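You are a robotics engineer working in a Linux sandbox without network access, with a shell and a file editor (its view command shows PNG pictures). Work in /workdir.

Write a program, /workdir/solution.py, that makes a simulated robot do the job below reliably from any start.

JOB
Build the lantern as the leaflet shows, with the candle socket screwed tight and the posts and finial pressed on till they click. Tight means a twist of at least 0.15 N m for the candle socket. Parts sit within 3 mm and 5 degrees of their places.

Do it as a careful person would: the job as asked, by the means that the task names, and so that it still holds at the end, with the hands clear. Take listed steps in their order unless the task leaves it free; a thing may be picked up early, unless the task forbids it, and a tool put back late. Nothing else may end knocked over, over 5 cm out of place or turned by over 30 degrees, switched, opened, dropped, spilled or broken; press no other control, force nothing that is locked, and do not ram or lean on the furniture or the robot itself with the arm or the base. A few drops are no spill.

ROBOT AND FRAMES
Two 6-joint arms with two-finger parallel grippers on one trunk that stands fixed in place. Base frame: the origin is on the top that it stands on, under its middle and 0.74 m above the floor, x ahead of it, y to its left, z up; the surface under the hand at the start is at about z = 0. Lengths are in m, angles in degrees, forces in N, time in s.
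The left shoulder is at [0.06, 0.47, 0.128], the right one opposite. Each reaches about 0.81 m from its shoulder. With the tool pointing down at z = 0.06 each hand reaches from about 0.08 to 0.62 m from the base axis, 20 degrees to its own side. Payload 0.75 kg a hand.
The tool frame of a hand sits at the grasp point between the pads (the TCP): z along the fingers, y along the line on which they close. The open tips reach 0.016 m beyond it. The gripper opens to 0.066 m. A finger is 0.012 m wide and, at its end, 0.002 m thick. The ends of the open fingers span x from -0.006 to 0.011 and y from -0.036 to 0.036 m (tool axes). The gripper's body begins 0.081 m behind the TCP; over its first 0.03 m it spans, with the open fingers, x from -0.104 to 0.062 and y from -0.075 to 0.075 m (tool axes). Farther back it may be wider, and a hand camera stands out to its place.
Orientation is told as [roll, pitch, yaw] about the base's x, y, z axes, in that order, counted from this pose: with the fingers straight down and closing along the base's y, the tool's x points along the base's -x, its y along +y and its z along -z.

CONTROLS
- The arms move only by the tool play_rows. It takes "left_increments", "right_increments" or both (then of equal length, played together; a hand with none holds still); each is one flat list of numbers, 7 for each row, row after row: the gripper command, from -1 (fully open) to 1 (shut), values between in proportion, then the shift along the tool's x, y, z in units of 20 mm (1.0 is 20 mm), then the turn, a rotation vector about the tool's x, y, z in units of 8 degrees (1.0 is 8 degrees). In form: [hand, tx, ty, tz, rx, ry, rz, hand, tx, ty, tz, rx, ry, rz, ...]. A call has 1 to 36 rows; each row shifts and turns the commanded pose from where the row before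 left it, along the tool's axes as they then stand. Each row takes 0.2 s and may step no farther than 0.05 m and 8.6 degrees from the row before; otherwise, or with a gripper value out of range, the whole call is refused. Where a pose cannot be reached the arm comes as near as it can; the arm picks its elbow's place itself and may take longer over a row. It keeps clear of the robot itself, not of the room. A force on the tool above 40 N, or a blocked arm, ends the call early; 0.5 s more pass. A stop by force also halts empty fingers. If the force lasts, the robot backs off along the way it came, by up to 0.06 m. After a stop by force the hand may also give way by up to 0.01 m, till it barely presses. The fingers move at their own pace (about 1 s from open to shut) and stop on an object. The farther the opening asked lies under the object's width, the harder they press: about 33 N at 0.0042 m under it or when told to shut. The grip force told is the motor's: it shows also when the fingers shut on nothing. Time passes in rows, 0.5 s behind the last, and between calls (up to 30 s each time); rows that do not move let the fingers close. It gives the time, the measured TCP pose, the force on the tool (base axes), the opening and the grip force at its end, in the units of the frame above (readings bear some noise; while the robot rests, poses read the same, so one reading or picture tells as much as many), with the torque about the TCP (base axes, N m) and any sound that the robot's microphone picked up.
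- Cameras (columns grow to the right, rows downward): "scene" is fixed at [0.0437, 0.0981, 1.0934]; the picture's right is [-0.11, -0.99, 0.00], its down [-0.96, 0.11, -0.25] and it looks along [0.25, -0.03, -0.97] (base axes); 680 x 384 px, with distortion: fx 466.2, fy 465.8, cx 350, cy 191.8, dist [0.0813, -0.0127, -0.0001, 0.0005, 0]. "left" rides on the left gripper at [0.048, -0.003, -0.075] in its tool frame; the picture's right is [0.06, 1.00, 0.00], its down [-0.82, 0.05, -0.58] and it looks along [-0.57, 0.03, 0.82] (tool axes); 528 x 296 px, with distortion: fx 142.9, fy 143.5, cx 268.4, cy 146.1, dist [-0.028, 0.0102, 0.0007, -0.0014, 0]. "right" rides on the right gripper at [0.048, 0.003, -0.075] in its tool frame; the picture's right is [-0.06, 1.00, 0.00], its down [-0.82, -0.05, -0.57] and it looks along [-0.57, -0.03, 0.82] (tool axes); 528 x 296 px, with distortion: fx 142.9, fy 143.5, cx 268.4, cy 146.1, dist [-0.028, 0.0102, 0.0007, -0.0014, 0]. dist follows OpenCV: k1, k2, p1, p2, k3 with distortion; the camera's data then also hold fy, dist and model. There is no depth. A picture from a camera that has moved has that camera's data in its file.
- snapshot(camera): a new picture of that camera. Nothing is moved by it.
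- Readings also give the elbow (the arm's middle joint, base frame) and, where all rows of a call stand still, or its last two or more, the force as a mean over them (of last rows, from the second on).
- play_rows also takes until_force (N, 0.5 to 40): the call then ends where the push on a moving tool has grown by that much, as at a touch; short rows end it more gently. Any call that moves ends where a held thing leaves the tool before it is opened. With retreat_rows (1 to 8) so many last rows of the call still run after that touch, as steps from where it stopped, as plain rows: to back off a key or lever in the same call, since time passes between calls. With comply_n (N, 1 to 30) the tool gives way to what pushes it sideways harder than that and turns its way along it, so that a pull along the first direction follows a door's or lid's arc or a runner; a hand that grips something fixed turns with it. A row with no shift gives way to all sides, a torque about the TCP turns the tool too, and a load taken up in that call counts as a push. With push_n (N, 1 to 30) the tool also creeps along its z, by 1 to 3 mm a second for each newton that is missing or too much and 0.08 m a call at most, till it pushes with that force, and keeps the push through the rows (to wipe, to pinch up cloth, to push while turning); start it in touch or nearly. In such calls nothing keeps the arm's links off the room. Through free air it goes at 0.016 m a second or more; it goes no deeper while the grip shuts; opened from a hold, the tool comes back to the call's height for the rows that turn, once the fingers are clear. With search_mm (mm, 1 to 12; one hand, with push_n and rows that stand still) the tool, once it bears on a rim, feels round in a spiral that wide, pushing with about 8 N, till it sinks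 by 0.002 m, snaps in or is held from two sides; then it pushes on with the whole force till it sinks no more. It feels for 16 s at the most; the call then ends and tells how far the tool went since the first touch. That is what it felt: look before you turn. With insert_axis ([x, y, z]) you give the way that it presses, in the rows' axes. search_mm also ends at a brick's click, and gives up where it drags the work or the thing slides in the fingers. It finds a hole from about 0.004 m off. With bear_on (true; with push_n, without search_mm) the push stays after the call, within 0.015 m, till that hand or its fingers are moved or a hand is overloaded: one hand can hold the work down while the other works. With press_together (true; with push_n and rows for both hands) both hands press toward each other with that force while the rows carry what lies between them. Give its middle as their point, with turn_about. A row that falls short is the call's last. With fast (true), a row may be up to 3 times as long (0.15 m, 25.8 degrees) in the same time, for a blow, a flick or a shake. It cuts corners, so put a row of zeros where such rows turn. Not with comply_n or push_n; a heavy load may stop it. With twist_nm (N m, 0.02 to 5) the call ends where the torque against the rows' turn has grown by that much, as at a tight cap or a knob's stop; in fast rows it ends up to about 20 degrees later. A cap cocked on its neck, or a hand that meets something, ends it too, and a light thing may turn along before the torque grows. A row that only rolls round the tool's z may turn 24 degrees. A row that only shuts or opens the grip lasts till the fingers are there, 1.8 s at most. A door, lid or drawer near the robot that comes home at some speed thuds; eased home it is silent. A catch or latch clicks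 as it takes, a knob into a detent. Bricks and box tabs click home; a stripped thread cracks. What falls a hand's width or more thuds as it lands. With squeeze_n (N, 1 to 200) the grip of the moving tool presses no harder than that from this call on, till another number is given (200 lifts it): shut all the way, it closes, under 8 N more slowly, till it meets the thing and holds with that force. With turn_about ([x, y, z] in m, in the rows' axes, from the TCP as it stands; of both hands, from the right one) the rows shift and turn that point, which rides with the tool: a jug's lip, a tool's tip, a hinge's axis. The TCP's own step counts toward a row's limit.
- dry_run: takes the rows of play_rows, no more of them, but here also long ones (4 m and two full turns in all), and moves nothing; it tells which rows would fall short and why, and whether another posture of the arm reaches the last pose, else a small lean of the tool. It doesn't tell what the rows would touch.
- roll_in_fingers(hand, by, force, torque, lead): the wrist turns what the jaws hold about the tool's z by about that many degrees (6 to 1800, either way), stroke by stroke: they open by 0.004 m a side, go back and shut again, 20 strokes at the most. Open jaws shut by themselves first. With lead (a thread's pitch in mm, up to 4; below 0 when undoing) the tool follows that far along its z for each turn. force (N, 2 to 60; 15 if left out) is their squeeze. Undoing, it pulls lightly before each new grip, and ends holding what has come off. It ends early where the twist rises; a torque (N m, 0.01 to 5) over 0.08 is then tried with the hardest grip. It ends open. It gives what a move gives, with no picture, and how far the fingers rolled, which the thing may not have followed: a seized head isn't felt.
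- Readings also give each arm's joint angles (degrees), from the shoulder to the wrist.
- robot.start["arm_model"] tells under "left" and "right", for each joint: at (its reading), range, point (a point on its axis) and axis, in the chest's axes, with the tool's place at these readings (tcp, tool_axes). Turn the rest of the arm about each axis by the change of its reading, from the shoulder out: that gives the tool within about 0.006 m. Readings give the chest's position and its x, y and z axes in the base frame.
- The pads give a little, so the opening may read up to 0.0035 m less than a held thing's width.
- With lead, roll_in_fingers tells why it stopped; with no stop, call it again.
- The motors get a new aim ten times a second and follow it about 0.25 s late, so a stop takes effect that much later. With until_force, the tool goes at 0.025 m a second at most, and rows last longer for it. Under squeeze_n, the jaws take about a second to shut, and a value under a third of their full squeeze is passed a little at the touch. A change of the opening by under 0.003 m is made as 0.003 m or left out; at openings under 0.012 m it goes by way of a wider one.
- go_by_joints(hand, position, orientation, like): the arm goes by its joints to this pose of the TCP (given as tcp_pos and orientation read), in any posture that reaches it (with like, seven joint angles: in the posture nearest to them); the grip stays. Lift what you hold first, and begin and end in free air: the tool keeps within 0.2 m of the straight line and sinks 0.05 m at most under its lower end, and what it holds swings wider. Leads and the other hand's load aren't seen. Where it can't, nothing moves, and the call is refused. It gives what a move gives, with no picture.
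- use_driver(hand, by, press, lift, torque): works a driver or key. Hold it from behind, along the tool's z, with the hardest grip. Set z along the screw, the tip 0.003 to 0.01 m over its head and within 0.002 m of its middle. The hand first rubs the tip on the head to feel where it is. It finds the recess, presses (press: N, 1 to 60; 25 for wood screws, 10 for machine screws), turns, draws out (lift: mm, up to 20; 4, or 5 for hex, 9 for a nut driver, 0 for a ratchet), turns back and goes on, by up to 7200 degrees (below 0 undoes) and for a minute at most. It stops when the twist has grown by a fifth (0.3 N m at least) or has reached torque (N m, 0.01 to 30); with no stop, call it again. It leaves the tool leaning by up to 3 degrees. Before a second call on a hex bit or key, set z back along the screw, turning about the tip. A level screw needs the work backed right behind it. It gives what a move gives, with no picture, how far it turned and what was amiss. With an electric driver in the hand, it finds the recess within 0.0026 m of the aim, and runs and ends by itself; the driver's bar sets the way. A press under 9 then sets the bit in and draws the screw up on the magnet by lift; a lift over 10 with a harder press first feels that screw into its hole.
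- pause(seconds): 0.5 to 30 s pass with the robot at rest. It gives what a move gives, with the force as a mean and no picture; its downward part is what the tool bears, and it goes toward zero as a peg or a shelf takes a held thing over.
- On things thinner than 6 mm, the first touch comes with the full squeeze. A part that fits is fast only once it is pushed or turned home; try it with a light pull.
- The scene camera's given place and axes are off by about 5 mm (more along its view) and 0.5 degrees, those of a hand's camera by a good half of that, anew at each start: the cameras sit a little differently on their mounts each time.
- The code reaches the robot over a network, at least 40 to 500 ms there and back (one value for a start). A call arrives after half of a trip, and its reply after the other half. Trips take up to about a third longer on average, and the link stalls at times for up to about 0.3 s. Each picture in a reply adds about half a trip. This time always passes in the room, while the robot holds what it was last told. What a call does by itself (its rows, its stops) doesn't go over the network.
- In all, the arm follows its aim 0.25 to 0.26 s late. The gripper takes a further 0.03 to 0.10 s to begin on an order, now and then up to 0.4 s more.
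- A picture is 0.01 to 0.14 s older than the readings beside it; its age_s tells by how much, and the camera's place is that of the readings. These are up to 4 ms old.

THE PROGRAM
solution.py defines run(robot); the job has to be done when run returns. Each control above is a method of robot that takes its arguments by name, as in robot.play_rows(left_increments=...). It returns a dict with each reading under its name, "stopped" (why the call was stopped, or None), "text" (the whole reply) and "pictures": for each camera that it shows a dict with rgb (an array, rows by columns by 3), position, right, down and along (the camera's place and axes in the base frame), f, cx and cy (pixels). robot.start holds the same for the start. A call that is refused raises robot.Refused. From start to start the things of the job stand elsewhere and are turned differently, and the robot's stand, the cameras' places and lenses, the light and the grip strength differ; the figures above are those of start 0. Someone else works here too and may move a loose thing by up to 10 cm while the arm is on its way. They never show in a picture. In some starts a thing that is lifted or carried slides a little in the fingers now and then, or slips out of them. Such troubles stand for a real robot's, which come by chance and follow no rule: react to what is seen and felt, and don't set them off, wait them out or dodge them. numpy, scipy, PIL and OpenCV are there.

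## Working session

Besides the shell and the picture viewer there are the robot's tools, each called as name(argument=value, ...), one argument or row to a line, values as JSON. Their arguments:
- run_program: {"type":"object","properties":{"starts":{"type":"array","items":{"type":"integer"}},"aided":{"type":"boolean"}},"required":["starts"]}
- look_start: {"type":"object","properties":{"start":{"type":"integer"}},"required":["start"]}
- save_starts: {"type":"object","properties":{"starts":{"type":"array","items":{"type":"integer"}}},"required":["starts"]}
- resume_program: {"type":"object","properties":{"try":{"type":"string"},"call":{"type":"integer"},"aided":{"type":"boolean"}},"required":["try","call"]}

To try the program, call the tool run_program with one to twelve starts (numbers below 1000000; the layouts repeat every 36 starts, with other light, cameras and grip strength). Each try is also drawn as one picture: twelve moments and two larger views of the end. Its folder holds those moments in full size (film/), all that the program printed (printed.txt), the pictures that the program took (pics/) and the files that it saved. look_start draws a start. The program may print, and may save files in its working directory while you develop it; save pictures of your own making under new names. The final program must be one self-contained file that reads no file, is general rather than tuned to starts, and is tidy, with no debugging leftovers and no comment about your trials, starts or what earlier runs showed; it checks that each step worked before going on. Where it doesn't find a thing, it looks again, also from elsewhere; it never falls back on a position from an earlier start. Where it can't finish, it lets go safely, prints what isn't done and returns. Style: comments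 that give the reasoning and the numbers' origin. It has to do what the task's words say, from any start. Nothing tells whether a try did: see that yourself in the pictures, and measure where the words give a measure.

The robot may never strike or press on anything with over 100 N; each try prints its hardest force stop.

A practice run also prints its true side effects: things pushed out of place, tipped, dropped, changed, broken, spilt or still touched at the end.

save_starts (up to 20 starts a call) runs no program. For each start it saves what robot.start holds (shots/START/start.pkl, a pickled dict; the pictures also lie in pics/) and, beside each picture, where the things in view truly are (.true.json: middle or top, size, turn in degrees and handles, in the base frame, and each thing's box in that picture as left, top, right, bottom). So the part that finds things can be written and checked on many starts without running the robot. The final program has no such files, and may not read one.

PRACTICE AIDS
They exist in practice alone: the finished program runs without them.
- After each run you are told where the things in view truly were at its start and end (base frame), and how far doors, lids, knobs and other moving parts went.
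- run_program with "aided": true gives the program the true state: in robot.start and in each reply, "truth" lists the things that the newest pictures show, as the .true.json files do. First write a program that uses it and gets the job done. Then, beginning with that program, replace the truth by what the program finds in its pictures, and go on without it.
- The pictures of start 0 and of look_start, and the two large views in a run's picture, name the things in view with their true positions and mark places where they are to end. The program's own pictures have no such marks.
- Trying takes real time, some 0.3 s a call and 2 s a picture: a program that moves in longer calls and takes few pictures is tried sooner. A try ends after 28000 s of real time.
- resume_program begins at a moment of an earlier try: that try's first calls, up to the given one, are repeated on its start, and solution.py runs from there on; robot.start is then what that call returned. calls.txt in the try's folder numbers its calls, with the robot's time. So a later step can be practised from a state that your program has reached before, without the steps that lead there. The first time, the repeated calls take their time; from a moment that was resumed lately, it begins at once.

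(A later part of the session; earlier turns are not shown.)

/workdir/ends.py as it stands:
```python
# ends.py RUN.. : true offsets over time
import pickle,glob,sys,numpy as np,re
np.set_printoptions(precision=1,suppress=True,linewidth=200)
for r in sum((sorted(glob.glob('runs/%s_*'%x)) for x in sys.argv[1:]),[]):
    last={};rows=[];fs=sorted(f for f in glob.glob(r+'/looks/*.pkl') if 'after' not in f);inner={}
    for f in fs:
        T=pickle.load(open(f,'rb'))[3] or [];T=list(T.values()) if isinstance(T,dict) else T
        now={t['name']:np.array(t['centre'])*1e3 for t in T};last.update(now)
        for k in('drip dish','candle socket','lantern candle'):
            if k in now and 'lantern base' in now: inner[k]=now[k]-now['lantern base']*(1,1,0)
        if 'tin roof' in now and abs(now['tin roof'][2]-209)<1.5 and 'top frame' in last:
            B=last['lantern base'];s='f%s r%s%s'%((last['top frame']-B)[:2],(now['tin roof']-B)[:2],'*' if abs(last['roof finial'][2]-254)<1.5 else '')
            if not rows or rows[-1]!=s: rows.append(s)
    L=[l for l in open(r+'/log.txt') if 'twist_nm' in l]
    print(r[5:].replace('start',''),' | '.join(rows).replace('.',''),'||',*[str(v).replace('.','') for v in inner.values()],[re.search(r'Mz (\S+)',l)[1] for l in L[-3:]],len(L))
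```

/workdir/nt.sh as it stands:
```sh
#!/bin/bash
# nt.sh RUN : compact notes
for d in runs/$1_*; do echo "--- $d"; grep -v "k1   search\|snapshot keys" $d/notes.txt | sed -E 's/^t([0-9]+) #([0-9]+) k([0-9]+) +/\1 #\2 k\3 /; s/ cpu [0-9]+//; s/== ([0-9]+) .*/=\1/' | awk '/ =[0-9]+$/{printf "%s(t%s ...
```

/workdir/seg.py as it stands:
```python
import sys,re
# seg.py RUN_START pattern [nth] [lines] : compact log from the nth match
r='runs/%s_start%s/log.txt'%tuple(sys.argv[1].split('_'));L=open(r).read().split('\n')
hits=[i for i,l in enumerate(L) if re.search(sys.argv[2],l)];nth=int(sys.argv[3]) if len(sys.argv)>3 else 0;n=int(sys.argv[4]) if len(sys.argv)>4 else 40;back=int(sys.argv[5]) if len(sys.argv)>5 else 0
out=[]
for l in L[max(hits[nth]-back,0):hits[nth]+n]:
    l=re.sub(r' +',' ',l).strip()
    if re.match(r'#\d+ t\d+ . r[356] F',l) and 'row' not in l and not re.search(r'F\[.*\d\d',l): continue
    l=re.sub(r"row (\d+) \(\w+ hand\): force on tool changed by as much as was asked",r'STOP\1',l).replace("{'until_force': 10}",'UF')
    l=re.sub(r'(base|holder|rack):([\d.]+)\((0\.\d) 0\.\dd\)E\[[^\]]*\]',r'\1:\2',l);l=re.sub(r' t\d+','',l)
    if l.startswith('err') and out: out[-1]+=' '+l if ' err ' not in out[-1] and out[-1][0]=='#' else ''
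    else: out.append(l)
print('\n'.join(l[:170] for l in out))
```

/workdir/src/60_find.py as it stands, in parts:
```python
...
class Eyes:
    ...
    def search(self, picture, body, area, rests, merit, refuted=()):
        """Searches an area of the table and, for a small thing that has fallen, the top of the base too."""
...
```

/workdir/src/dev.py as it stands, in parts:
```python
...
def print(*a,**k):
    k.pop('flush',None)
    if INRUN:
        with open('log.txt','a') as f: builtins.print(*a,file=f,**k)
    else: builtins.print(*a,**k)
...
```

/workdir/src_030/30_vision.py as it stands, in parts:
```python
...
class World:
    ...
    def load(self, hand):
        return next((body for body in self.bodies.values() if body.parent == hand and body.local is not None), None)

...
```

run_program(
  starts=[365,367,4003,4004,4005,4006,4007,4008,4009,4010,4011,4012],
  aided=true,
)

```text
start 365: the program ran to its end; ended at 1113 s after 526 calls; force stops 1, the hardest at 41 N; side effects: none; picture: runs/032_start365/film.png
truly, at the start (base frame, m): lantern base middle [0.346, 0.062, 0.026], turned -100.0 degrees; drip dish middle [0.09, 0.207, 0.006], turned 69.0 degrees; lantern candle middle [0.487, 0.268, 0.031], turned 64.0 degrees; blue pane middle [0.288, -0.112, 0.072], turned -92.0 degrees; yellow pane middle [0.378, -0.116, 0.072], turned -92.0 degrees; red pane middle [0.333, -0.114, 0.072], turned -92.0 degrees; green pane middle [0.24, -0.11, 0.072], turned -92.0 degrees; top frame middle [0.446, -0.398, 0.007], turned 147.0 degrees; tin roof middle [0.141, -0.274, 0.04], turned 77.0 degrees; candle socket middle [0.451, 0.21, 0.015], turned 71.0 degrees; grooved post middle [0.38, 0.418, 0.088], turned -105.0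 degrees; grooved post middle [0.365, 0.364, 0.088], turned -105.0 degrees; grooved post middle [0.351, 0.31, 0.088], turned -105.0 degrees; grooved post middle [0.336, 0.256, 0.088], turned -105.0 degrees; roof finial middle [0.183, 0.394, 0.013], turned 2.0 degrees; pane holder middle [0.309, -0.113, 0.017], turned -92.0 degrees
truly, at the end (base frame, m): lantern base middle [0.345, 0.063, 0.026], turned -101.0 degrees; red pane middle [0.336, 0.009, 0.1], turned -11.0 degrees; green pane middle [0.291, 0.072, 0.1], turned -100.0 degrees; top frame middle [0.346, 0.063, 0.173], turned 169.0 degrees; tin roof middle [0.346, 0.063, 0.209], turned -11.0 degrees; grooved post middle [0.281, 0.019, 0.1], turned 170.0 degrees; grooved post middle [0.389, -0.002, 0.1], turned -101.0 degrees; grooved post middle [0.301, 0.127, 0.1], turned -101.0 degrees; roof finial middle [0.346, 0.062, 0.255], turned 103.0 degrees; tack tin middle [0.64, -0.45, 0.146], turned -90.0 degrees; post holder middle [0.357, 0.337, 0.012], turned -105.0 degrees

start 367: the program ran to its end; ended at 1456 s after 636 calls; force stops 0; side effects: none; picture: runs/032_start367/film.png
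truly, at the start (base frame, m): lantern base middle [0.122, 0.179, 0.026], turned 118.0 degrees; drip dish middle [0.262, 0.605, 0.006], turned 75.0 degrees; lantern candle middle [0.103, 0.331, 0.031], turned -4.0 degrees; blue pane middle [0.156, -0.094, 0.072], turned -91.0 degrees; yellow pane middle [0.246, -0.096, 0.072], turned -91.0 degrees; red pane middle [0.201, -0.095, 0.072], turned -91.0 degrees; green pane middle [0.108, -0.094, 0.072], turned -91.0 degrees; top frame middle [0.387, -0.238, 0.007], turned -88.0 degrees; tin roof middle [0.14, -0.287, 0.04], turned 49.0 degrees; candle socket middle [0.37, 0.303, 0.015], turned 48.0 degrees; grooved post middle [0.295, 0.454, 0.088], turned -90.0 degrees; grooved post middle [0.295, 0.398, 0.088], turned -90.0 degrees; grooved post middle [0.295, 0.342, 0.088], turned -90.0 degrees; grooved post middle [0.295, 0.286, 0.088], turned -90.0 degrees; roof finial middle [0.407, 0.414, 0.013], turned -111.0 degrees; tack tin middle [0.59, -0.4, 0.146], turned -90.0 degrees
truly, at the end (base frame, m): lantern base middle [0.12, 0.182, 0.026], turned 117.0 degrees; green pane middle [0.095, 0.23, 0.1], turned -153.0 degrees; top frame middle [0.121, 0.182, 0.173], turned 27.0 degrees; tin roof middle [0.121, 0.181, 0.209], turned -63.0 degrees; grooved post middle [0.046, 0.206, 0.1], turned -153.0 degrees; grooved post middle [0.097, 0.108, 0.1], turned -152.0 degrees; grooved post middle [0.144, 0.256, 0.1], turned -152.0 degrees; roof finial middle [0.121, 0.181, 0.254], turned 150.0 degrees; tack tin middle [0.59, -0.4, 0.146], turned -90.0 degrees; post holder middle [0.293, 0.37, 0.012], turned -90.0 degrees; glue tin middle [0.59, 0.58, 0.159], turned -90.0 degrees; beeswax tin middle [0.59, 0.71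, 0.139], turned -90.0 degrees

start 4003: the program ran to its end; ended at 127 s after 35 calls; force stops 0; side effects: none; picture: runs/032_start4003/film.png
truly, at the start (base frame, m): lantern base middle [0.122, 0.179, 0.026], turned 118.0 degrees; drip dish middle [0.262, 0.605, 0.006], turned 75.0 degrees; lantern candle middle [0.103, 0.331, 0.031], turned -4.0 degrees; blue pane middle [0.156, -0.094, 0.072], turned -91.0 degrees; yellow pane middle [0.246, -0.096, 0.072], turned -91.0 degrees; red pane middle [0.201, -0.095, 0.072], turned -91.0 degrees; green pane middle [0.108, -0.094, 0.072], turned -91.0 degrees; top frame middle [0.387, -0.238, 0.007], turned -88.0 degrees; tin roof middle [0.14, -0.287, 0.04], turned 49.0 degrees; candle socket middle [0.37, 0.303, 0.015], turned 48.0 degrees; grooved post middle [0.295, 0.454, 0.088], turned -90.0 degrees; grooved post middle [0.295, 0.398, 0.088], turned -90.0 degrees; grooved post middle [0.295, 0.342, 0.088], turned -90.0 degrees; grooved post middle [0.295, 0.286, 0.088], turned -90.0 degrees; roof finial middle [0.407, 0.414, 0.013], turned -111.0 degrees; tack tin middle [0.59, -0.4, 0.146], turned -90.0 degrees
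truly, at the end (base frame, m): lantern base middle [0.122, 0.179, 0.026], turned 118.0 degrees; drip dish middle [0.262, 0.605, 0.006], turned 75.0 degrees; lantern candle middle [0.103, 0.331, 0.031], turned -4.0 degrees; blue pane middle [0.156, -0.094, 0.072], turned -91.0 degrees; yellow pane middle [0.246, -0.096, 0.072], turned -91.0 degrees; red pane middle [0.201, -0.095, 0.072], turned -91.0 degrees; green pane middle [0.108, -0.094, 0.072], turned -91.0 degrees; top frame middle [0.387, -0.238, 0.007], turned -88.0 degrees; tin roof middle [0.14, -0.287, 0.04], turned 49.0 degrees; candle socket middle [0.37, 0.303, 0.015], turned 48.0 degrees; grooved post middle [0.295, 0.454, 0.088], turned -90.0 degrees; grooved post middle [0.295, 0.398, 0.088], turned -90.0 degrees; grooved post middle [0.295, 0.342, 0.088], turned -90.0 degrees; grooved post middle [0.295, 0.286, 0.088], turned -90.0 degrees; roof finial middle [0.407, 0.414, 0.013], turned -111.0 degrees; glue tin middle [0.59, 0.58, 0.159], turned -90.0 degrees

start 4004: the program ran to its end; ended at 98 s after 28 calls; force stops 0; side effects: none; picture: runs/032_start4004/film.png
truly, at the start (base frame, m): lantern base middle [0.207, 0.091, 0.026], turned 103.0 degrees; drip dish middle [0.455, 0.366, 0.006], turned -17.0 degrees; lantern candle middle [0.228, 0.223, 0.031], turned -176.0 degrees; blue pane middle [0.32, -0.131, 0.072], turned -105.0 degrees; yellow pane middle [0.407, -0.154, 0.072], turned -105.0 degrees; red pane middle [0.363, -0.142, 0.072], turned -105.0 degrees; green pane middle [0.273, -0.118, 0.072], turned -105.0 degrees; top frame middle [0.442, -0.394, 0.007], turned -81.0 degrees; tin roof middle [0.161, -0.308, 0.04], turned 64.0 degrees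; candle socket middle [0.423, 0.206, 0.015], turned 62.0 degrees; grooved post middle [0.336, 0.428, 0.088], turned -92.0 degrees; grooved post middle [0.334, 0.372, 0.088], turned -92.0 degrees; grooved post middle [0.332, 0.316, 0.088], turned -92.0 degrees; grooved post middle [0.33, 0.26, 0.088], turned -92.0 degrees; roof finial middle [0.189, 0.281, 0.013], turned -108.0 degrees; pane holder middle [0.34, -0.136, 0.017], turned -105.0 degrees
truly, at the end (base frame, m): lantern base middle [0.207, 0.091, 0.026], turned 103.0 degrees; drip dish middle [0.455, 0.366, 0.006], turned -17.0 degrees; lantern candle middle [0.228, 0.223, 0.031], turned -176.0 degrees; blue pane middle [0.32, -0.131, 0.072], turned -105.0 degrees; yellow pane middle [0.407, -0.154, 0.072], turned -105.0 degrees; red pane middle [0.363, -0.142, 0.072], turned -105.0 degrees; green pane middle [0.273, -0.118, 0.072], turned -105.0 degrees; top frame middle [0.442, -0.394, 0.007], turned -81.0 degrees; tin roof middle [0.161, -0.308, 0.04], turned 64.0 degrees; candle socket middle [0.423, 0.206, 0.015], turned 62.0 degrees; grooved post middle [0.336, 0.428, 0.088], turned -92.0 degrees; grooved post middle [0.334, 0.372, 0.088], turned -92.0 degrees; grooved post middle [0.332, 0.316, 0.088], turned -92.0 degrees; grooved post middle [0.33, 0.26, 0.088], turned -92.0 degrees; roof finial middle [0.189, 0.281, 0.013], turned -108.0 degrees; post holder middle [0.333, 0.344, 0.012], turned -92.0 degrees

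start 4005: the program ran to its end; ended at 134 s after 30 calls; force stops 0; side effects: none; picture: runs/032_start4005/film.png
truly, at the start (base frame, m): lantern base middle [0.245, 0.059, 0.026], turned -98.0 degrees; drip dish middle [0.095, 0.099, 0.006], turned 51.0 degrees; lantern candle middle [0.445, 0.12, 0.031], turned -107.0 degrees; blue pane middle [0.259, -0.105, 0.072], turned -90.0 degrees; yellow pane middle [0.349, -0.105, 0.072], turned -90.0 degrees; red pane middle [0.304, -0.105, 0.072], turned -90.0 degrees; green pane middle [0.211, -0.105, 0.072], turned -90.0 degrees; top frame middle [0.407, -0.338, 0.007], turned 36.0 degrees; tin roof middle [0.087, -0.189, 0.04], turned 171.0 degrees; candle socket middle [0.186, 0.309, 0.015], turned -165.0 degrees; grooved post middle [0.405, 0.355, 0.088], turned -90.0 degrees; grooved post middle [0.405, 0.299, 0.088], turned -90.0 degrees; grooved post middle [0.405, 0.243, 0.088], turned -90.0 degrees; grooved post middle [0.405, 0.187, 0.088], turned -90.0 degrees; roof finial middle [0.229, 0.24, 0.013], turned 12.0 degrees; pane holder middle [0.28, -0.105, 0.017], turned -90.0 degrees
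truly, at the end (base frame, m): lantern base middle [0.245, 0.059, 0.026], turned -98.0 degrees; drip dish middle [0.095, 0.099, 0.006], turned 51.0 degrees; lantern candle middle [0.445, 0.12, 0.031], turned -107.0 degrees; blue pane middle [0.259, -0.105, 0.072], turned -90.0 degrees; yellow pane middle [0.349, -0.105, 0.072], turned -90.0 degrees; red pane middle [0.304, -0.105, 0.072], turned -90.0 degrees; green pane middle [0.211, -0.105, 0.072], turned -90.0 degrees; top frame middle [0.407, -0.338, 0.007], turned 36.0 degrees; tin roof middle [0.087, -0.189, 0.04], turned 171.0 degrees; candle socket middle [0.186, 0.309, 0.015], turned -165.0 degrees; grooved post middle [0.405, 0.355, 0.088], turned -90.0 degrees; grooved post middle [0.405, 0.299, 0.088], turned -90.0 degrees; grooved post middle [0.405, 0.243, 0.088], turned -90.0 degrees; grooved post middle [0.405, 0.187, 0.088], turned -90.0 degrees; roof finial middle [0.229, 0.24, 0.013], turned 12.0 degrees; tack tin middle [0.64, -0.45, 0.146], turned -90.0 degrees

start 4006: the program ran to its end; ended at 121 s after 26 calls; force stops 0; side effects: none; picture: runs/032_start4006/film.png
truly, at the start (base frame, m): lantern base middle [0.153, 0.23, 0.026], turned 53.0 degrees; drip dish middle [0.23, 0.459, 0.006], turned 144.0 degrees; lantern candle middle [0.476, 0.239, 0.031], turned -47.0 degrees; blue pane middle [0.197, 0.015, 0.072], turned -77.0 degrees; yellow pane middle [0.285, 0.035, 0.072], turned -77.0 degrees; red pane middle [0.241, 0.025, 0.072], turned -77.0 degrees; green pane middle [0.15, 0.004, 0.072], turned -77.0 degrees; top frame middle [0.426, -0.022, 0.007], turned -99.0 degrees; tin roof middle [0.118, -0.204, 0.04], turned -174.0 degrees; candle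 socket middle [0.466, 0.317, 0.015], turned 162.0 degrees; grooved post middle [0.325, 0.546, 0.088], turned -92.0 degrees; grooved post middle [0.323, 0.49, 0.088], turned -92.0 degrees; grooved post middle [0.321, 0.434, 0.088], turned -92.0 degrees; grooved post middle [0.319, 0.379, 0.088], turned -92.0 degrees; roof finial middle [0.49, 0.478, 0.013], turned -134.0 degrees; tack tin middle [0.64, -0.35, 0.146], turned -90.0 degrees
truly, at the end (base frame, m): lantern base middle [0.153, 0.23, 0.026], turned 53.0 degrees; drip dish middle [0.23, 0.459, 0.006], turned 144.0 degrees; lantern candle middle [0.476, 0.239, 0.031], turned -47.0 degrees; blue pane middle [0.197, 0.015, 0.072], turned -77.0 degrees; yellow pane middle [0.285, 0.035, 0.072], turned -77.0 degrees; red pane middle [0.241, 0.025, 0.072], turned -77.0 degrees; green pane middle [0.15, 0.004, 0.072], turned -77.0 degrees; top frame middle [0.426, -0.022, 0.007], turned -99.0 degrees; tin roof middle [0.118, -0.204, 0.04], turned -174.0 degrees; candle socket middle [0.466, 0.317, 0.015], turned 162.0 degrees; grooved post middle [0.325, 0.546, 0.088], turned -92.0 degrees; grooved post middle [0.323, 0.49, 0.088], turned -92.0 degrees; grooved post middle [0.321, 0.434, 0.088], turned -92.0 degrees; grooved post middle [0.319, 0.379, 0.088], turned -92.0 degrees; roof finial middle [0.49, 0.478, 0.013], turned -134.0 degrees; glue tin middle [0.64, 0.63, 0.159], turned -90.0 degrees

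start 4007: the program ran to its end; ended at 113 s after 34 calls; force stops 0; side effects: none; picture: runs/032_start4007/film.png
truly, at the start (base frame, m): lantern base middle [0.179, 0.058, 0.026], turned 4.0 degrees; drip dish middle [0.377, 0.516, 0.006], turned 171.0 degrees; lantern candle middle [0.394, 0.022, 0.031], turned -50.0 degrees; blue pane middle [0.142, -0.099, 0.072], turned -89.0 degrees; yellow pane middle [0.232, -0.098, 0.072], turned -89.0 degrees; red pane middle [0.187, -0.098, 0.072], turned -89.0 degrees; green pane middle [0.094, -0.1, 0.072], turned -89.0 degrees; top frame middle [0.41, -0.382, 0.007], turned 83.0 degrees; tin roof middle [0.213, -0.269, 0.04], turned 13.0 degrees; candle socket middle [0.319, -0.076, 0.015], turned -100.0 degrees; grooved post middle [0.299, 0.398, 0.088], turned -98.0 degrees; grooved post middle [0.291, 0.343, 0.088], turned -98.0 degrees; grooved post middle [0.283, 0.287, 0.088], turned -98.0 degrees; grooved post middle [0.275, 0.232, 0.088], turned -98.0 degrees; roof finial middle [0.13, 0.197, 0.013], turned 157.0 degrees; post holder middle [0.287, 0.315, 0.012], turned -98.0 degrees
truly, at the end (base frame, m): lantern base middle [0.179, 0.058, 0.026], turned 4.0 degrees; drip dish middle [0.377, 0.516, 0.006], turned 171.0 degrees; lantern candle middle [0.394, 0.022, 0.031], turned -50.0 degrees; blue pane middle [0.142, -0.099, 0.072], turned -89.0 degrees; yellow pane middle [0.232, -0.098, 0.072], turned -89.0 degrees; red pane middle [0.187, -0.098, 0.072], turned -89.0 degrees; green pane middle [0.094, -0.1, 0.072], turned -89.0 degrees; top frame middle [0.41, -0.382, 0.007], turned 83.0 degrees; tin roof middle [0.213, -0.269, 0.04], turned 13.0 degrees; candle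 socket middle [0.319, -0.076, 0.015], turned -100.0 degrees; grooved post middle [0.299, 0.398, 0.088], turned -98.0 degrees; grooved post middle [0.291, 0.343, 0.088], turned -98.0 degrees; grooved post middle [0.283, 0.287, 0.088], turned -98.0 degrees; grooved post middle [0.275, 0.232, 0.088], turned -98.0 degrees; roof finial middle [0.13, 0.197, 0.013], turned 157.0 degrees; glue tin middle [0.64, 0.53, 0.159], turned -90.0 degrees

start 4008: the program ran to its end; ended at 126 s after 31 calls; force stops 0; side effects: none; picture: runs/032_start4008/film.png
truly, at the start (base frame, m): lantern base middle [0.295, 0.062, 0.026], turned 5.0 degrees; drip dish middle [0.142, -0.018, 0.006], turned 100.0 degrees; lantern candle middle [0.379, 0.338, 0.031], turned -30.0 degrees; blue pane middle [0.254, -0.134, 0.072], turned -90.0 degrees; yellow pane middle [0.344, -0.134, 0.072], turned -90.0 degrees; red pane middle [0.299, -0.134, 0.072], turned -90.0 degrees; green pane middle [0.206, -0.134, 0.072], turned -90.0 degrees; top frame middle [0.456, -0.177, 0.007], turned 179.0 degrees; tin roof middle [0.194, -0.271, 0.04], turned -95.0 degrees; candle socket middle [0.427, -0.037, 0.015], turned 158.0 degrees; grooved post middle [0.257, 0.409, 0.088], turned -91.0 degrees; grooved post middle [0.256, 0.353, 0.088], turned -91.0 degrees; grooved post middle [0.255, 0.297, 0.088], turned -91.0 degrees; grooved post middle [0.254, 0.241, 0.088], turned -91.0 degrees; roof finial middle [0.43, 0.097, 0.013], turned -26.0 degrees; pane holder middle [0.275, -0.134, 0.017], turned -90.0 degrees
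truly, at the end (base frame, m): lantern base middle [0.295, 0.062, 0.026], turned 5.0 degrees; drip dish middle [0.142, -0.018, 0.006], turned 100.0 degrees; lantern candle middle [0.379, 0.338, 0.031], turned -30.0 degrees; blue pane middle [0.254, -0.134, 0.072], turned -90.0 degrees; yellow pane middle [0.344, -0.134, 0.072], turned -90.0 degrees; red pane middle [0.299, -0.134, 0.072], turned -90.0 degrees; green pane middle [0.206, -0.134, 0.072], turned -90.0 degrees; top frame middle [0.456, -0.177, 0.007], turned 179.0 degrees; tin roof middle [0.194, -0.271, 0.04], turned -95.0 degrees; candle socket middle [0.427, -0.037, 0.015], turned 158.0 degrees; grooved post middle [0.257, 0.409, 0.088], turned -91.0 degrees; grooved post middle [0.256, 0.353, 0.088], turned -91.0 degrees; grooved post middle [0.255, 0.297, 0.088], turned -91.0 degrees; grooved post middle [0.254, 0.241, 0.088], turned -91.0 degrees; roof finial middle [0.43, 0.097, 0.013], turned -26.0 degrees; post holder middle [0.256, 0.325, 0.012], turned -91.0 degrees

start 4009: the program ran to its end; ended at 113 s after 28 calls; force stops 0; side effects: none; picture: runs/032_start4009/film.png
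truly, at the start (base frame, m): lantern base middle [0.309, 0.018, 0.026], turned 15.0 degrees; drip dish middle [0.059, 0.132, 0.006], turned -10.0 degrees; lantern candle middle [0.162, 0.022, 0.031], turned -99.0 degrees; blue pane middle [0.273, -0.157, 0.072], turned -93.0 degrees; yellow pane middle [0.363, -0.161, 0.072], turned -93.0 degrees; red pane middle [0.318, -0.159, 0.072], turned -93.0 degrees; green pane middle [0.225, -0.155, 0.072], turned -93.0 degrees; top frame middle [0.382, -0.398, 0.007], turned -16.0 degrees; tin roof middle [0.087, -0.268, 0.04], turned -126.0 degrees; candle socket middle [0.373, 0.286, 0.015], turned 37.0 degrees; grooved post middle [0.296, 0.341, 0.088], turned -104.0 degrees; grooved post middle [0.282, 0.286, 0.088], turned -104.0 degrees; grooved post middle [0.269, 0.232, 0.088], turned -104.0 degrees; grooved post middle [0.256, 0.178, 0.088], turned -104.0 degrees; roof finial middle [0.371, 0.383, 0.013], turned 59.0 degrees; post holder middle [0.276, 0.259, 0.012], turned -104.0 degrees
truly, at the end (base frame, m): lantern base middle [0.309, 0.018, 0.026], turned 15.0 degrees; drip dish middle [0.059, 0.132, 0.006], turned -10.0 degrees; lantern candle middle [0.162, 0.022, 0.031], turned -99.0 degrees; blue pane middle [0.273, -0.157, 0.072], turned -93.0 degrees; yellow pane middle [0.363, -0.161, 0.072], turned -93.0 degrees; red pane middle [0.318, -0.159, 0.072], turned -93.0 degrees; green pane middle [0.225, -0.155, 0.072], turned -93.0 degrees; top frame middle [0.382, -0.398, 0.007], turned -16.0 degrees; tin roof middle [0.087, -0.268, 0.04], turned -126.0 degrees; candle socket middle [0.373, 0.286, 0.015], turned 37.0 degrees; grooved post middle [0.296, 0.341, 0.088], turned -104.0 degrees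; grooved post middle [0.282, 0.286, 0.088], turned -104.0 degrees; grooved post middle [0.269, 0.232, 0.088], turned -104.0 degrees; grooved post middle [0.256, 0.178, 0.088], turned -104.0 degrees; roof finial middle [0.371, 0.383, 0.013], turned 59.0 degrees; tack tin middle [0.59, -0.5, 0.146], turned -90.0 degrees

start 4010: the program ran to its end; ended at 110 s after 29 calls; force stops 0; side effects: none; picture: runs/032_start4010/film.png
truly, at the start (base frame, m): lantern base middle [0.224, 0.061, 0.026], turned 81.0 degrees; drip dish middle [0.18, 0.28, 0.006], turned -154.0 degrees; lantern candle middle [0.323, 0.506, 0.031], turned -72.0 degrees; blue pane middle [0.312, -0.113, 0.072], turned -100.0 degrees; yellow pane middle [0.4, -0.129, 0.072], turned -100.0 degrees; red pane middle [0.356, -0.121, 0.072], turned -100.0 degrees; green pane middle [0.265, -0.104, 0.072], turned -100.0 degrees; top frame middle [0.465, -0.332, 0.007], turned -180.0 degrees; tin roof middle [0.188, -0.295, 0.04], turned 87.0 degrees; candle socket middle [0.373, 0.433, 0.015], turned -139.0 degrees; grooved post middle [0.273, 0.382, 0.088], turned -93.0 degrees; grooved post middle [0.27, 0.326, 0.088], turned -93.0 degrees; grooved post middle [0.267, 0.27, 0.088], turned -93.0 degrees; grooved post middle [0.265, 0.214, 0.088], turned -93.0 degrees; roof finial middle [0.353, 0.209, 0.013], turned -89.0 degrees; tack tin middle [0.64, -0.45, 0.146], turned -90.0 degrees
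truly, at the end (base frame, m): lantern base middle [0.224, 0.061, 0.026], turned 81.0 degrees; drip dish middle [0.18, 0.28, 0.006], turned -154.0 degrees; lantern candle middle [0.323, 0.506, 0.031], turned -72.0 degrees; blue pane middle [0.312, -0.113, 0.072], turned -100.0 degrees; yellow pane middle [0.4, -0.129, 0.072], turned -100.0 degrees; red pane middle [0.356, -0.121, 0.072], turned -100.0 degrees; green pane middle [0.265, -0.104, 0.072], turned -100.0 degrees; top frame middle [0.465, -0.332, 0.007], turned -180.0 degrees; tin roof middle [0.188, -0.295, 0.04], turned 87.0 degrees; candle socket middle [0.373, 0.433, 0.015], turned -139.0 degrees; grooved post middle [0.273, 0.382, 0.088], turned -93.0 degrees; grooved post middle [0.27, 0.326, 0.088], turned -93.0 degrees; grooved post middle [0.267, 0.27, 0.088], turned -93.0 degrees; grooved post middle [0.265, 0.214, 0.088], turned -93.0 degrees; roof finial middle [0.353, 0.209, 0.013], turned -89.0 degrees; glue tin middle [0.64, 0.53, 0.159], turned -90.0 degrees

start 4011: the program ran to its end; ended at 120 s after 29 calls; force stops 0; side effects: none; picture: runs/032_start4011/film.png
truly, at the start (base frame, m): lantern base middle [0.291, 0.06, 0.026], turned -83.0 degrees; drip dish middle [0.219, 0.241, 0.006], turned -52.0 degrees; lantern candle middle [0.451, 0.236, 0.031], turned 165.0 degrees; blue pane middle [0.236, -0.161, 0.072], turned -71.0 degrees; yellow pane middle [0.321, -0.132, 0.072], turned -71.0 degrees; red pane middle [0.278, -0.147, 0.072], turned -71.0 degrees; green pane middle [0.19, -0.177, 0.072], turned -71.0 degrees; top frame middle [0.477, -0.275, 0.007], turned -102.0 degrees; tin roof middle [0.23, -0.341, 0.04], turned -20.0 degrees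; candle socket middle [0.428, 0.169, 0.015], turned 34.0 degrees; grooved post middle [0.315, 0.386, 0.088], turned -80.0 degrees; grooved post middle [0.324, 0.331, 0.088], turned -80.0 degrees; grooved post middle [0.333, 0.276, 0.088], turned -80.0 degrees; grooved post middle [0.343, 0.22, 0.088], turned -80.0 degrees; roof finial middle [0.104, 0.312, 0.013], turned -16.0 degrees; post holder middle [0.329, 0.303, 0.012], turned -80.0 degrees
truly, at the end (base frame, m): lantern base middle [0.291, 0.06, 0.026], turned -83.0 degrees; drip dish middle [0.219, 0.241, 0.006], turned -52.0 degrees; lantern candle middle [0.451, 0.236, 0.031], turned 165.0 degrees; blue pane middle [0.236, -0.161, 0.072], turned -71.0 degrees; yellow pane middle [0.321, -0.132, 0.072], turned -71.0 degrees; red pane middle [0.278, -0.147, 0.072], turned -71.0 degrees; green pane middle [0.19, -0.177, 0.072], turned -71.0 degrees; top frame middle [0.477, -0.275, 0.007], turned -102.0 degrees; tin roof middle [0.23, -0.341, 0.04], turned -20.0 degrees; candle socket middle [0.428, 0.169, 0.015], turned 34.0 degrees; grooved post middle [0.315, 0.386, 0.088], turned -80.0 degrees; grooved post middle [0.324, 0.331, 0.088], turned -80.0 degrees; grooved post middle [0.333, 0.276, 0.088], turned -80.0 degrees; grooved post middle [0.343, 0.22, 0.088], turned -80.0 degrees; roof finial middle [0.104, 0.312, 0.013], turned -16.0 degrees; tack tin middle [0.64, -0.45, 0.146], turned -90.0 degrees

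start 4012: the program ran to its end; ended at 109 s after 27 calls; force stops 0; side effects: none; picture: runs/032_start4012/film.png
truly, at the start (base frame, m): lantern base middle [0.198, 0.093, 0.026], turned -175.0 degrees; drip dish middle [0.377, 0.162, 0.006], turned 153.0 degrees; lantern candle middle [0.122, 0.216, 0.031], turned 28.0 degrees; blue pane middle [0.35, -0.095, 0.072], turned -93.0 degrees; yellow pane middle [0.44, -0.1, 0.072], turned -93.0 degrees; red pane middle [0.395, -0.098, 0.072], turned -93.0 degrees; green pane middle [0.302, -0.092, 0.072], turned -93.0 degrees; top frame middle [0.472, -0.252, 0.007], turned 95.0 degrees; tin roof middle [0.121, -0.195, 0.04], turned 129.0 degrees; candle socket middle [0.076, 0.269, 0.015], turned 140.0 degrees; grooved post middle [0.232, 0.397, 0.088], turned -71.0 degrees; grooved post middle [0.25, 0.344, 0.088], turned -71.0 degrees; grooved post middle [0.267, 0.291, 0.088], turned -71.0 degrees; grooved post middle [0.285, 0.238, 0.088], turned -71.0 degrees; roof finial middle [0.402, 0.347, 0.013], turned 42.0 degrees; pane holder middle [0.371, -0.096, 0.017], turned -93.0 degrees
truly, at the end (base frame, m): lantern base middle [0.198, 0.093, 0.026], turned -175.0 degrees; drip dish middle [0.377, 0.162, 0.006], turned 153.0 degrees; lantern candle middle [0.122, 0.216, 0.031], turned 28.0 degrees; blue pane middle [0.35, -0.095, 0.072], turned -93.0 degrees; yellow pane middle [0.44, -0.1, 0.072], turned -93.0 degrees; red pane middle [0.395, -0.098, 0.072], turned -93.0 degrees; green pane middle [0.302, -0.092, 0.072], turned -93.0 degrees; top frame middle [0.472, -0.252, 0.007], turned 95.0 degrees; tin roof middle [0.121, -0.195, 0.04], turned 129.0 degrees;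 candle socket middle [0.076, 0.269, 0.015], turned 140.0 degrees; grooved post middle [0.232, 0.397, 0.088], turned -71.0 degrees; grooved post middle [0.25, 0.344, 0.088], turned -71.0 degrees; grooved post middle [0.267, 0.291, 0.088], turned -71.0 degrees; grooved post middle [0.285, 0.238, 0.088], turned -71.0 degrees; roof finial middle [0.402, 0.347, 0.013], turned 42.0 degrees; tack tin middle [0.64, -0.45, 0.146], turned -90.0 degrees
```

```bash
cd /workdir; ./nt.sh 032; python3 ends.py 032 2>&1 | head -5
```

```text
--- runs/032_start365
=0(t131) 
131 #29 k11 SURVEY candle:6mm 0d m0.22
=1(t168) 
223 #77 k27 short 13.0
224 #78 k27 NOT IN socket
=2(t336) =3(t379) 
437 #173 k55 short 15.3
438 #174 k55 NOT IN post 3
440 #177 k57 SLID post 3 [-0.0 -0.9 -1.5]mm [-4.1 0.6 0.3]d
=4(t465) =5(t527) =6(t584) =7(t627) 
653 #288 k89 search holder scene k89 0.22802695111266744 m0.28 err -1 1s
=8(t756) =9(t879) =10(t947) =11(t994) 
1020 #477 k156 SET finial on None lean -31
1094 #515 k167 #515 t1094 l r6  F[-1  0  1] w22.4 row 5 (left hand): force on tool passed its limit at 41 N (readings are from after stop) 
1099 #520 k169 CENTRE [-0.   2.1] E[-1.1 2.1 -0.1] moved [ 0.4 -1.7  0.1] 2
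=12(t1103) 
--- runs/032_start367
=0(t144) 
144 #36 k16 SURVEY socket:6mm 8d m0.26
=1(t184) 
204 #62 k26 TROUBLE the socket is not where it was 
239 #73 k30 TROUBLE the socket is not where it was regrip
277 #88 k35 SET socket on None lean -18
328 #112 k42 SLID socket [-2.9 -0.0 0.9]mm [-0.1 -5.0 0.3]d
347 #124 k46 short 9.3
349 #125 k46 NOT IN socket
357 #133 k50 SLID socket [2.8 -0.1 -2.5]mm [-0.6 9.6 0.0]d
=2(t483) =3(t532) =4(t581) =5(t648) =6(t702) =7(t763) =8(t875) =9(t989) 
1068 #468 k157 short 12.6
1070 #469 k157 NOT IN frame
1103 #484 k161 short 10.8
1104 #485 k161 NOT IN frame
1108 #489 k163 SLID frame [-0.5 0.1 -1.7]mm [-4.1 0.2 -0.6]d
1120 #493 k165 TROUBLE the base is not where it was 
1197 #515 k172 short 10.1
1198 #516 k172 NOT IN frame
1200 #519 k174 SLID frame [-0.9 -6.0 15.1]mm [-1.5 -6.8 4.0]d
1243 #534 k182 TROUBLE the frame is not where it was regrip
=10(t1299) =11(t1368) 
1438 #630 k220 CENTRE [1.9 0.8] E[0.8 1.6 -0.3] moved [-1.5 -1.4  0.2] 1
=12(t1441) 
--- runs/032_start4003
=0(t122) 
122 #33 k14 SURVEY socket:9mm 6d m0.30

--- runs/032_start4004
=0(t93) 
93 #26 k11 SURVEY holder:7mm 0d m0.00

--- runs/032_start4005
=0(t126) 
126 #28 k12 SURVEY

--- runs/032_start4006
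=0(t114) 
114 #24 k9 SURVEY

--- runs/032_start4007
=0(t107) 
107 #32 k12 SURVEY socket:3mm 24d m0.60

--- runs/032_start4008
=0(t119) 
119 #29 k12 SURVEY

--- runs/032_start4009
=0(t106) 
106 #26 k11 SURVEY socket:3mm 23d m0.54 candle:3mm 0d m0.23

--- runs/032_start4010
=0(t105) 
105 #27 k12 SURVEY

--- runs/032_start4011
=0(t111) 
111 #27 k11 SURVEY

--- runs/032_start4012
=0(t102) 
102 #25 k10 SURVEY socket:5mm 18d m0.28 candle:4mm 0d m0.21

032_365 f[1 0] r[2 1] | f[1 0] r[2 0] | f[1 0] r[1 1]* | f[1 0] r[1 0]* || [ 1 -1 42] [ 0  0 57] [ 0  0 87] ['0.15', '-0.38', '-0.37'] 6
032_367 f[0 1] r[0 2] | f[0 1] r[1 2] | f[1 1] r[2 0] | f[1 1] r[2 0]* | f[1 0] r[ 1 -1]* || [ 1  0 42] [ 0  0 57] [ 0  0 87] ['0.09', '-0.38', '-0.39'] 6
032_4003  || [140 426   6] [248 124  15] [-19 152  31] [] 0
032_4004  || [248 275   6] [216 115  15] [ 21 132  31] [] 0
032_4005  || [-150   40    6] [-59 250  15] [200  61  31] [] 0
```

```bash
cd /workdir && for d in runs/032_start365 runs/032_start367 runs/032_start4003 runs/032_start4012; do echo $d $(stat -c %y $d/start.pkl | cut -c12-19) $(stat -c %y $d/notes.txt | cut -c12-19); done; tail -42 runs/032_start365/log.txt | cut -c1-200; python3 - <<'E'
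import pickle,glob
for f in sorted(glob.glob('/workdir/runs/032_start365/looks/1[67]?.pkl'))[-6:]:
    T=pickle.load(open(f,'rb'))[3];T=list(T.values()) if isinstance(T,dict) else T
    print(f[-7:],[(t['name'],t['centre'],t.get('tilt'),t['foot_top_z']) for t in T if t['name'] in('roof finial','tin roof')])
E
```

```text
runs/032_start365 08:30:47 09:03:15
runs/032_start367 08:30:27 09:17:25
runs/032_start4003 08:31:09 08:39:00
runs/032_start4012 08:30:27 08:37:07
  look164 rl roof:0.81(0.1 0.1d)E[-1.1 0.5 -0.4] finial:1.00(0.5 1.0d)E[-0.5 0.3 0.5]
   astray 3.3 [-1.1 -2.2 2.0]mm [0.1 -1.0 -0.4]d
  #502 t1072 l r5  F[2 0 3] w25.5  
  #503 t1074 l r5  F[ 0 -2  3] w25.5  
  #504 t1076 l r5  F[0 0 3] w25.5  
  #505 t1077 l r5  F[-2  2  1] w25.5  
  #506 t1080 l r8 {'until_force': 10} F[ 0 -1  6] w25.5  
     err [0.9 -1.3 3.6]mm [-0.5 -0.2 0.2]d
  #507 t1081 l r4  F[ 2 -4  9] w25.5  
     err [1.1 -1.7 7.0]mm [-1.0 -0.9 0.1]d
  #508 t1083 l r6  F[-1 -1 -1] w25.5  
   short 3.3
  look166 rl roof:0.84(0.2 0.1d)E[-1.1 1.3 -0.2] finial:0.94(0.2 0.6d)E[-0.6 1.8 0.1]
   astray 2.7 [0.6 -0.9 2.3]mm [-1.7 -0.4 0.3]d
  #511 t1086 l r6  F[-3  3 16] w25.5  
  #512 t1088 l r6  F[-1  3 19] w22.4  
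  #513 t1090 l r6  F[-6 11 27] w22.4  
  #514 t1092 l r6  F[-9 11 35] w22.4  
  #515 t1094 l r6  F[-1  0  1] w22.4 row 5 (left hand): force on tool passed its limit at 41 N (readings are from after stop) 
  #516 t1096 l r6  F[ 0 -1  1] w22.4  
  look168 rl frame:0.91(0.8 0.4d)E[-0.9 1.7 0.1] roof:0.86(0.5 0.5d)E[-1.1 1.1 -0.1]
  #519 t1098 l r2  F[-4  8 -4] w22.4  
     err [0.4 1.3 -0.6]mm [0.2 -0.0 0.1]d
  #520 t1099 l r2  F[-5  9 -4] w22.4  
     err [0.5 0.9 -0.5]mm [0.3 0.0 0.1]d
   CENTRE [-0.   2.1] E[-1.1 2.1 -0.1] moved [ 0.4 -1.7  0.1] 2
  #521 t1101 l r3  F[-3  5 -2] w42.3  
  #522 t1103 l r7  F[-5  7 -6] w42.3  
     err [0.5 0.3 -2.8]mm [0.4 0.2 0.1]d
  the finial was pressed with 30 N, but no click was heard
  look170 r roof:0.84(0.4 0.2d)E[-0.8 1.7 -0.2] finial:0.78(1.7 0.6d)E[-0.5 2.9 0.5]
   astray 1.9 [0.3 0.2 1.7]mm [-0.6 -0.3 45.0]d
   astray 1.8 [0.3 0.2 1.7]mm [-0.4 -0.4 -45.0]d
   astray 1.8 [0.3 0.2 1.7]mm [-0.3 -0.4 -60.0]d
   astray 1.8 [0.3 0.2 1.7]mm [-0.2 -0.4 -75.0]d
   astray 1.8 [0.3 0.2 1.7]mm [-0.2 -0.4 -90.0]d
   astray 1.8 [0.3 0.2 1.7]mm [-0.6 0.1 150.0]d
   astray 1.8 [0.3 0.2 1.7]mm [-0.7 0.0 135.0]d
   astray 1.8 [0.3 0.2 1.7]mm [-0.7 -0.0 120.0]d
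== 12 the finial cpu 172
  #524 t1109 l r24  F[4 3 4] w42.3  
  #525 t1113 r r15  F[5 2 5] w66.1  
166.pkl [('tin roof', [0.347, 0.063, 0.209], 0, [0.169, 0.248]), ('roof finial', [0.347, 0.062, 0.256], 1, [0.238, 0.273])]
167.pkl [('tin roof', [0.347, 0.063, 0.209], 0, [0.169, 0.248]), ('roof finial', [0.347, 0.062, 0.256], 1, [0.238, 0.273])]
168.pkl [('tin roof', [0.346, 0.064, 0.209], 0, [0.169, 0.248]), ('roof finial', [0.346, 0.064, 0.255], 0, [0.238, 0.273])]
169.pkl [('tin roof', [0.346, 0.064, 0.209], 0, [0.169, 0.248]), ('roof finial', [0.346, 0.064, 0.255], 0, [0.238, 0.273])]
170.pkl [('tin roof', [0.346, 0.063, 0.209], 0, [0.169, 0.248]), ('roof finial', [0.346, 0.062, 0.255], 0, [0.238, 0.272])]
171.pkl [('tin roof', [0.346, 0.063, 0.209], 0, [0.169, 0.248]), ('roof finial', [0.346, 0.062, 0.255], 0, [0.238, 0.272])]
```

```bash
cd /workdir && grep -c "no click" runs/02[3-9]_*/log.txt runs/032*/log.txt | grep -v ":0"; python3 - <<'E'
import glob,re,collections
C=collections.defaultdict(list)
for f in sorted(glob.glob('runs/02[5-7]_*/log.txt')+glob.glob('runs/032_start3*/log.txt')):
    L=open(f).read().split('\n');part=None;out=[]
    for i,l in enumerate(L):
        m=re.match(r'SET (\w+).* on (\w+)',l)
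        if m: part=m.group(1)
        if 'snap' in l and l.startswith('  #') and part in('post','finial'):
            j=i;n=0
            while re.match(r'  #\d+ t\d+ [lr] r6  F',L[j]): j-=1;n+=1
            w=[float(re.search(r' w([\d.]+)',x).group(1)) for x in L[j:i+1] if ' w' in x and x.startswith('  #')]
            C[part].append(n);out.append('%s%d%s'%(part[0],n,'(w%.1f)'%(w[-1]-w[0]) if abs(w[-1]-w[0])>.3 else ''))
    g=re.findall(r'grasp_force: ([\d.]+)',open(f.replace('log','texts')).read())
    print(f[5:-8].replace('_start','_'),' '.join(out),'g%.0f'%max(map(float,g)) if g else '',end=' | ')
print();print({k:collections.Counter(v) for k,v in C.items()})
E
python3 seg.py 032_365 'TAKE finial' 1 26 0 | cut -c1-170
```

```text
runs/024_start60/log.txt:1
runs/032_start365/log.txt:1
025_10 p0 p3(w-0.3) p1 p2 f2 g27 | 025_15 p1 p1 p2 p1 f2 g29 | 025_25 p2 p1 p2 p1 f2 g26 | 025_26 p1 p1 p3 p1 f2 g34 | 025_28 p1 p1 p1 p1 f2 g34 | 025_29 p1 p1 p1 p1 f2 g23 | 025_3 p1 p4(w-0.3) p1 p1 f3 g31 | 025_5 p1 p1 p3(w-0.4) p1 f2 g23 | 025_52 p1 p3(w-0.3) p1 p1 f2 g34 | 025_54 p1 p1 p1 p1 f2 g34 | 025_58 p0 p1 p2 p1 f2 g25 | 025_60 p1 p1 p1 p2 f2 g34 | 026_1001  g26 | 026_1002  g34 | 026_1003  g34 | 026_1004 p1 p1 p1 p2 f2 g32 | 026_102 p2(w-0.4) p1 p1 p1 f2(w-0.9) g33 | 026_103 p1 p2 p1 p1 f2 g34 | 026_104 p2 p3(w-0.3) p3(w-0.3) p1 f2 g34 | 026_105 p1 p3 p1 p1 f2 g31 | 026_106 p0 p1 p1 p1 f2 g34 | 026_107 p1 p1 p1 p1 f1 g34 | 026_93 p1 p1 p1 p1 f2 g34 | 026_99 p1 p1 p1 p1 f2 g27 | 027_108 p1 p3(w-0.5) p1 p1 f2 g29 | 027_109 p4(w-0.3) p1 p1 p1 f2 g34 | 027_112 p1 p1 p1 p1 f2 g30 | 027_122 p4(w-0.3) p1 p2 p1 f2 g34 | 027_2001 p1 p1 p1 p2 g34 | 027_2002 p2 p0 p1 p0 f2 g30 | 027_2003 p1 p4(w-0.4) p1 p1 f2 g34 | 027_2004 p1 g26 | 027_2005 p1 p4 p4 p2 f2 g34 | 027_2006 p1 p1 p1 p1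 f2 g34 | 027_2007 p1 p1 p1 p1 f2(w0.4) g33 | 027_2008 p1 p1 p1 p1 f2 g34 | 032_365 p1 p2 p1 p1 g34 | 032_367 p0 p2 p2 p1 f3 g26 | 
{'post': Counter({1: 100, 2: 17, 3: 8, 0: 6, 4: 6}), 'finial': Counter({2: 29, 3: 2, 1: 1})}
TAKE finial left lean -34 cost 1.3
#485 l r3 F[ 0 -1 -4] w43.7
#486 l r22 F[0 0 2] w43.7 err [0.0 0.4 -2.6]mm [0.1 -0.2 0.0]d
search finial left k159 0 m0.00 err -1 1s
look159 l finial:0.97(0.1 0.1d)E[-1.0 -1.0 0.1]
#488 l r8 UF F[-1 -1 2] w43.7 err [0.5 -1.2 1.0]mm [0.3 -0.0 0.1]d
short 1.0
look160 l finial:0.77(0.2 0.1d)E[-0.9 -1.2 0.2]
#490 l r3 {'squeeze_n': 200} F[-1 -3 3] w25.5
#491 l r4 F[ 0 0 -6] w25.5 err [1.5 -1.6 2.8]mm [-0.2 -0.2 -0.2]d
SET finial on roof lean 47
#493 r r23 F[6 1 5] w46.5
#494 l r30 F[-1 1 0] w25.5 err [-0.8 3.1 -2.9]mm [0.4 0.5 -0.0]d
#495 r r16 F[-4 -6 -4] w66.1
look162 rl roof:0.87(0.2 0.4d)E[-1.1 0.4 -0.4] finial:0.96(0.6 1.1d)E[-0.4 0.1 0.4]
astray 18.1 [-0.7 1.7 17.8]mm [0.0 1.3 0.3]d
#498 l r5 F[-1 2 2] w25.5
#499 l r5 F[0 0 3] w25.5
look164 rl roof:0.81(0.1 0.1d)E[-1.1 0.5 -0.4] finial:1.00(0.5 1.0d)E[-0.5 0.3 0.5]
astray 3.3 [-1.1 -2.2 2.0]mm [0.1 -1.0 -0.4]d
#502 l r5 F[2 0 3] w25.5
#503 l r5 F[ 0 -2 3] w25.5
```

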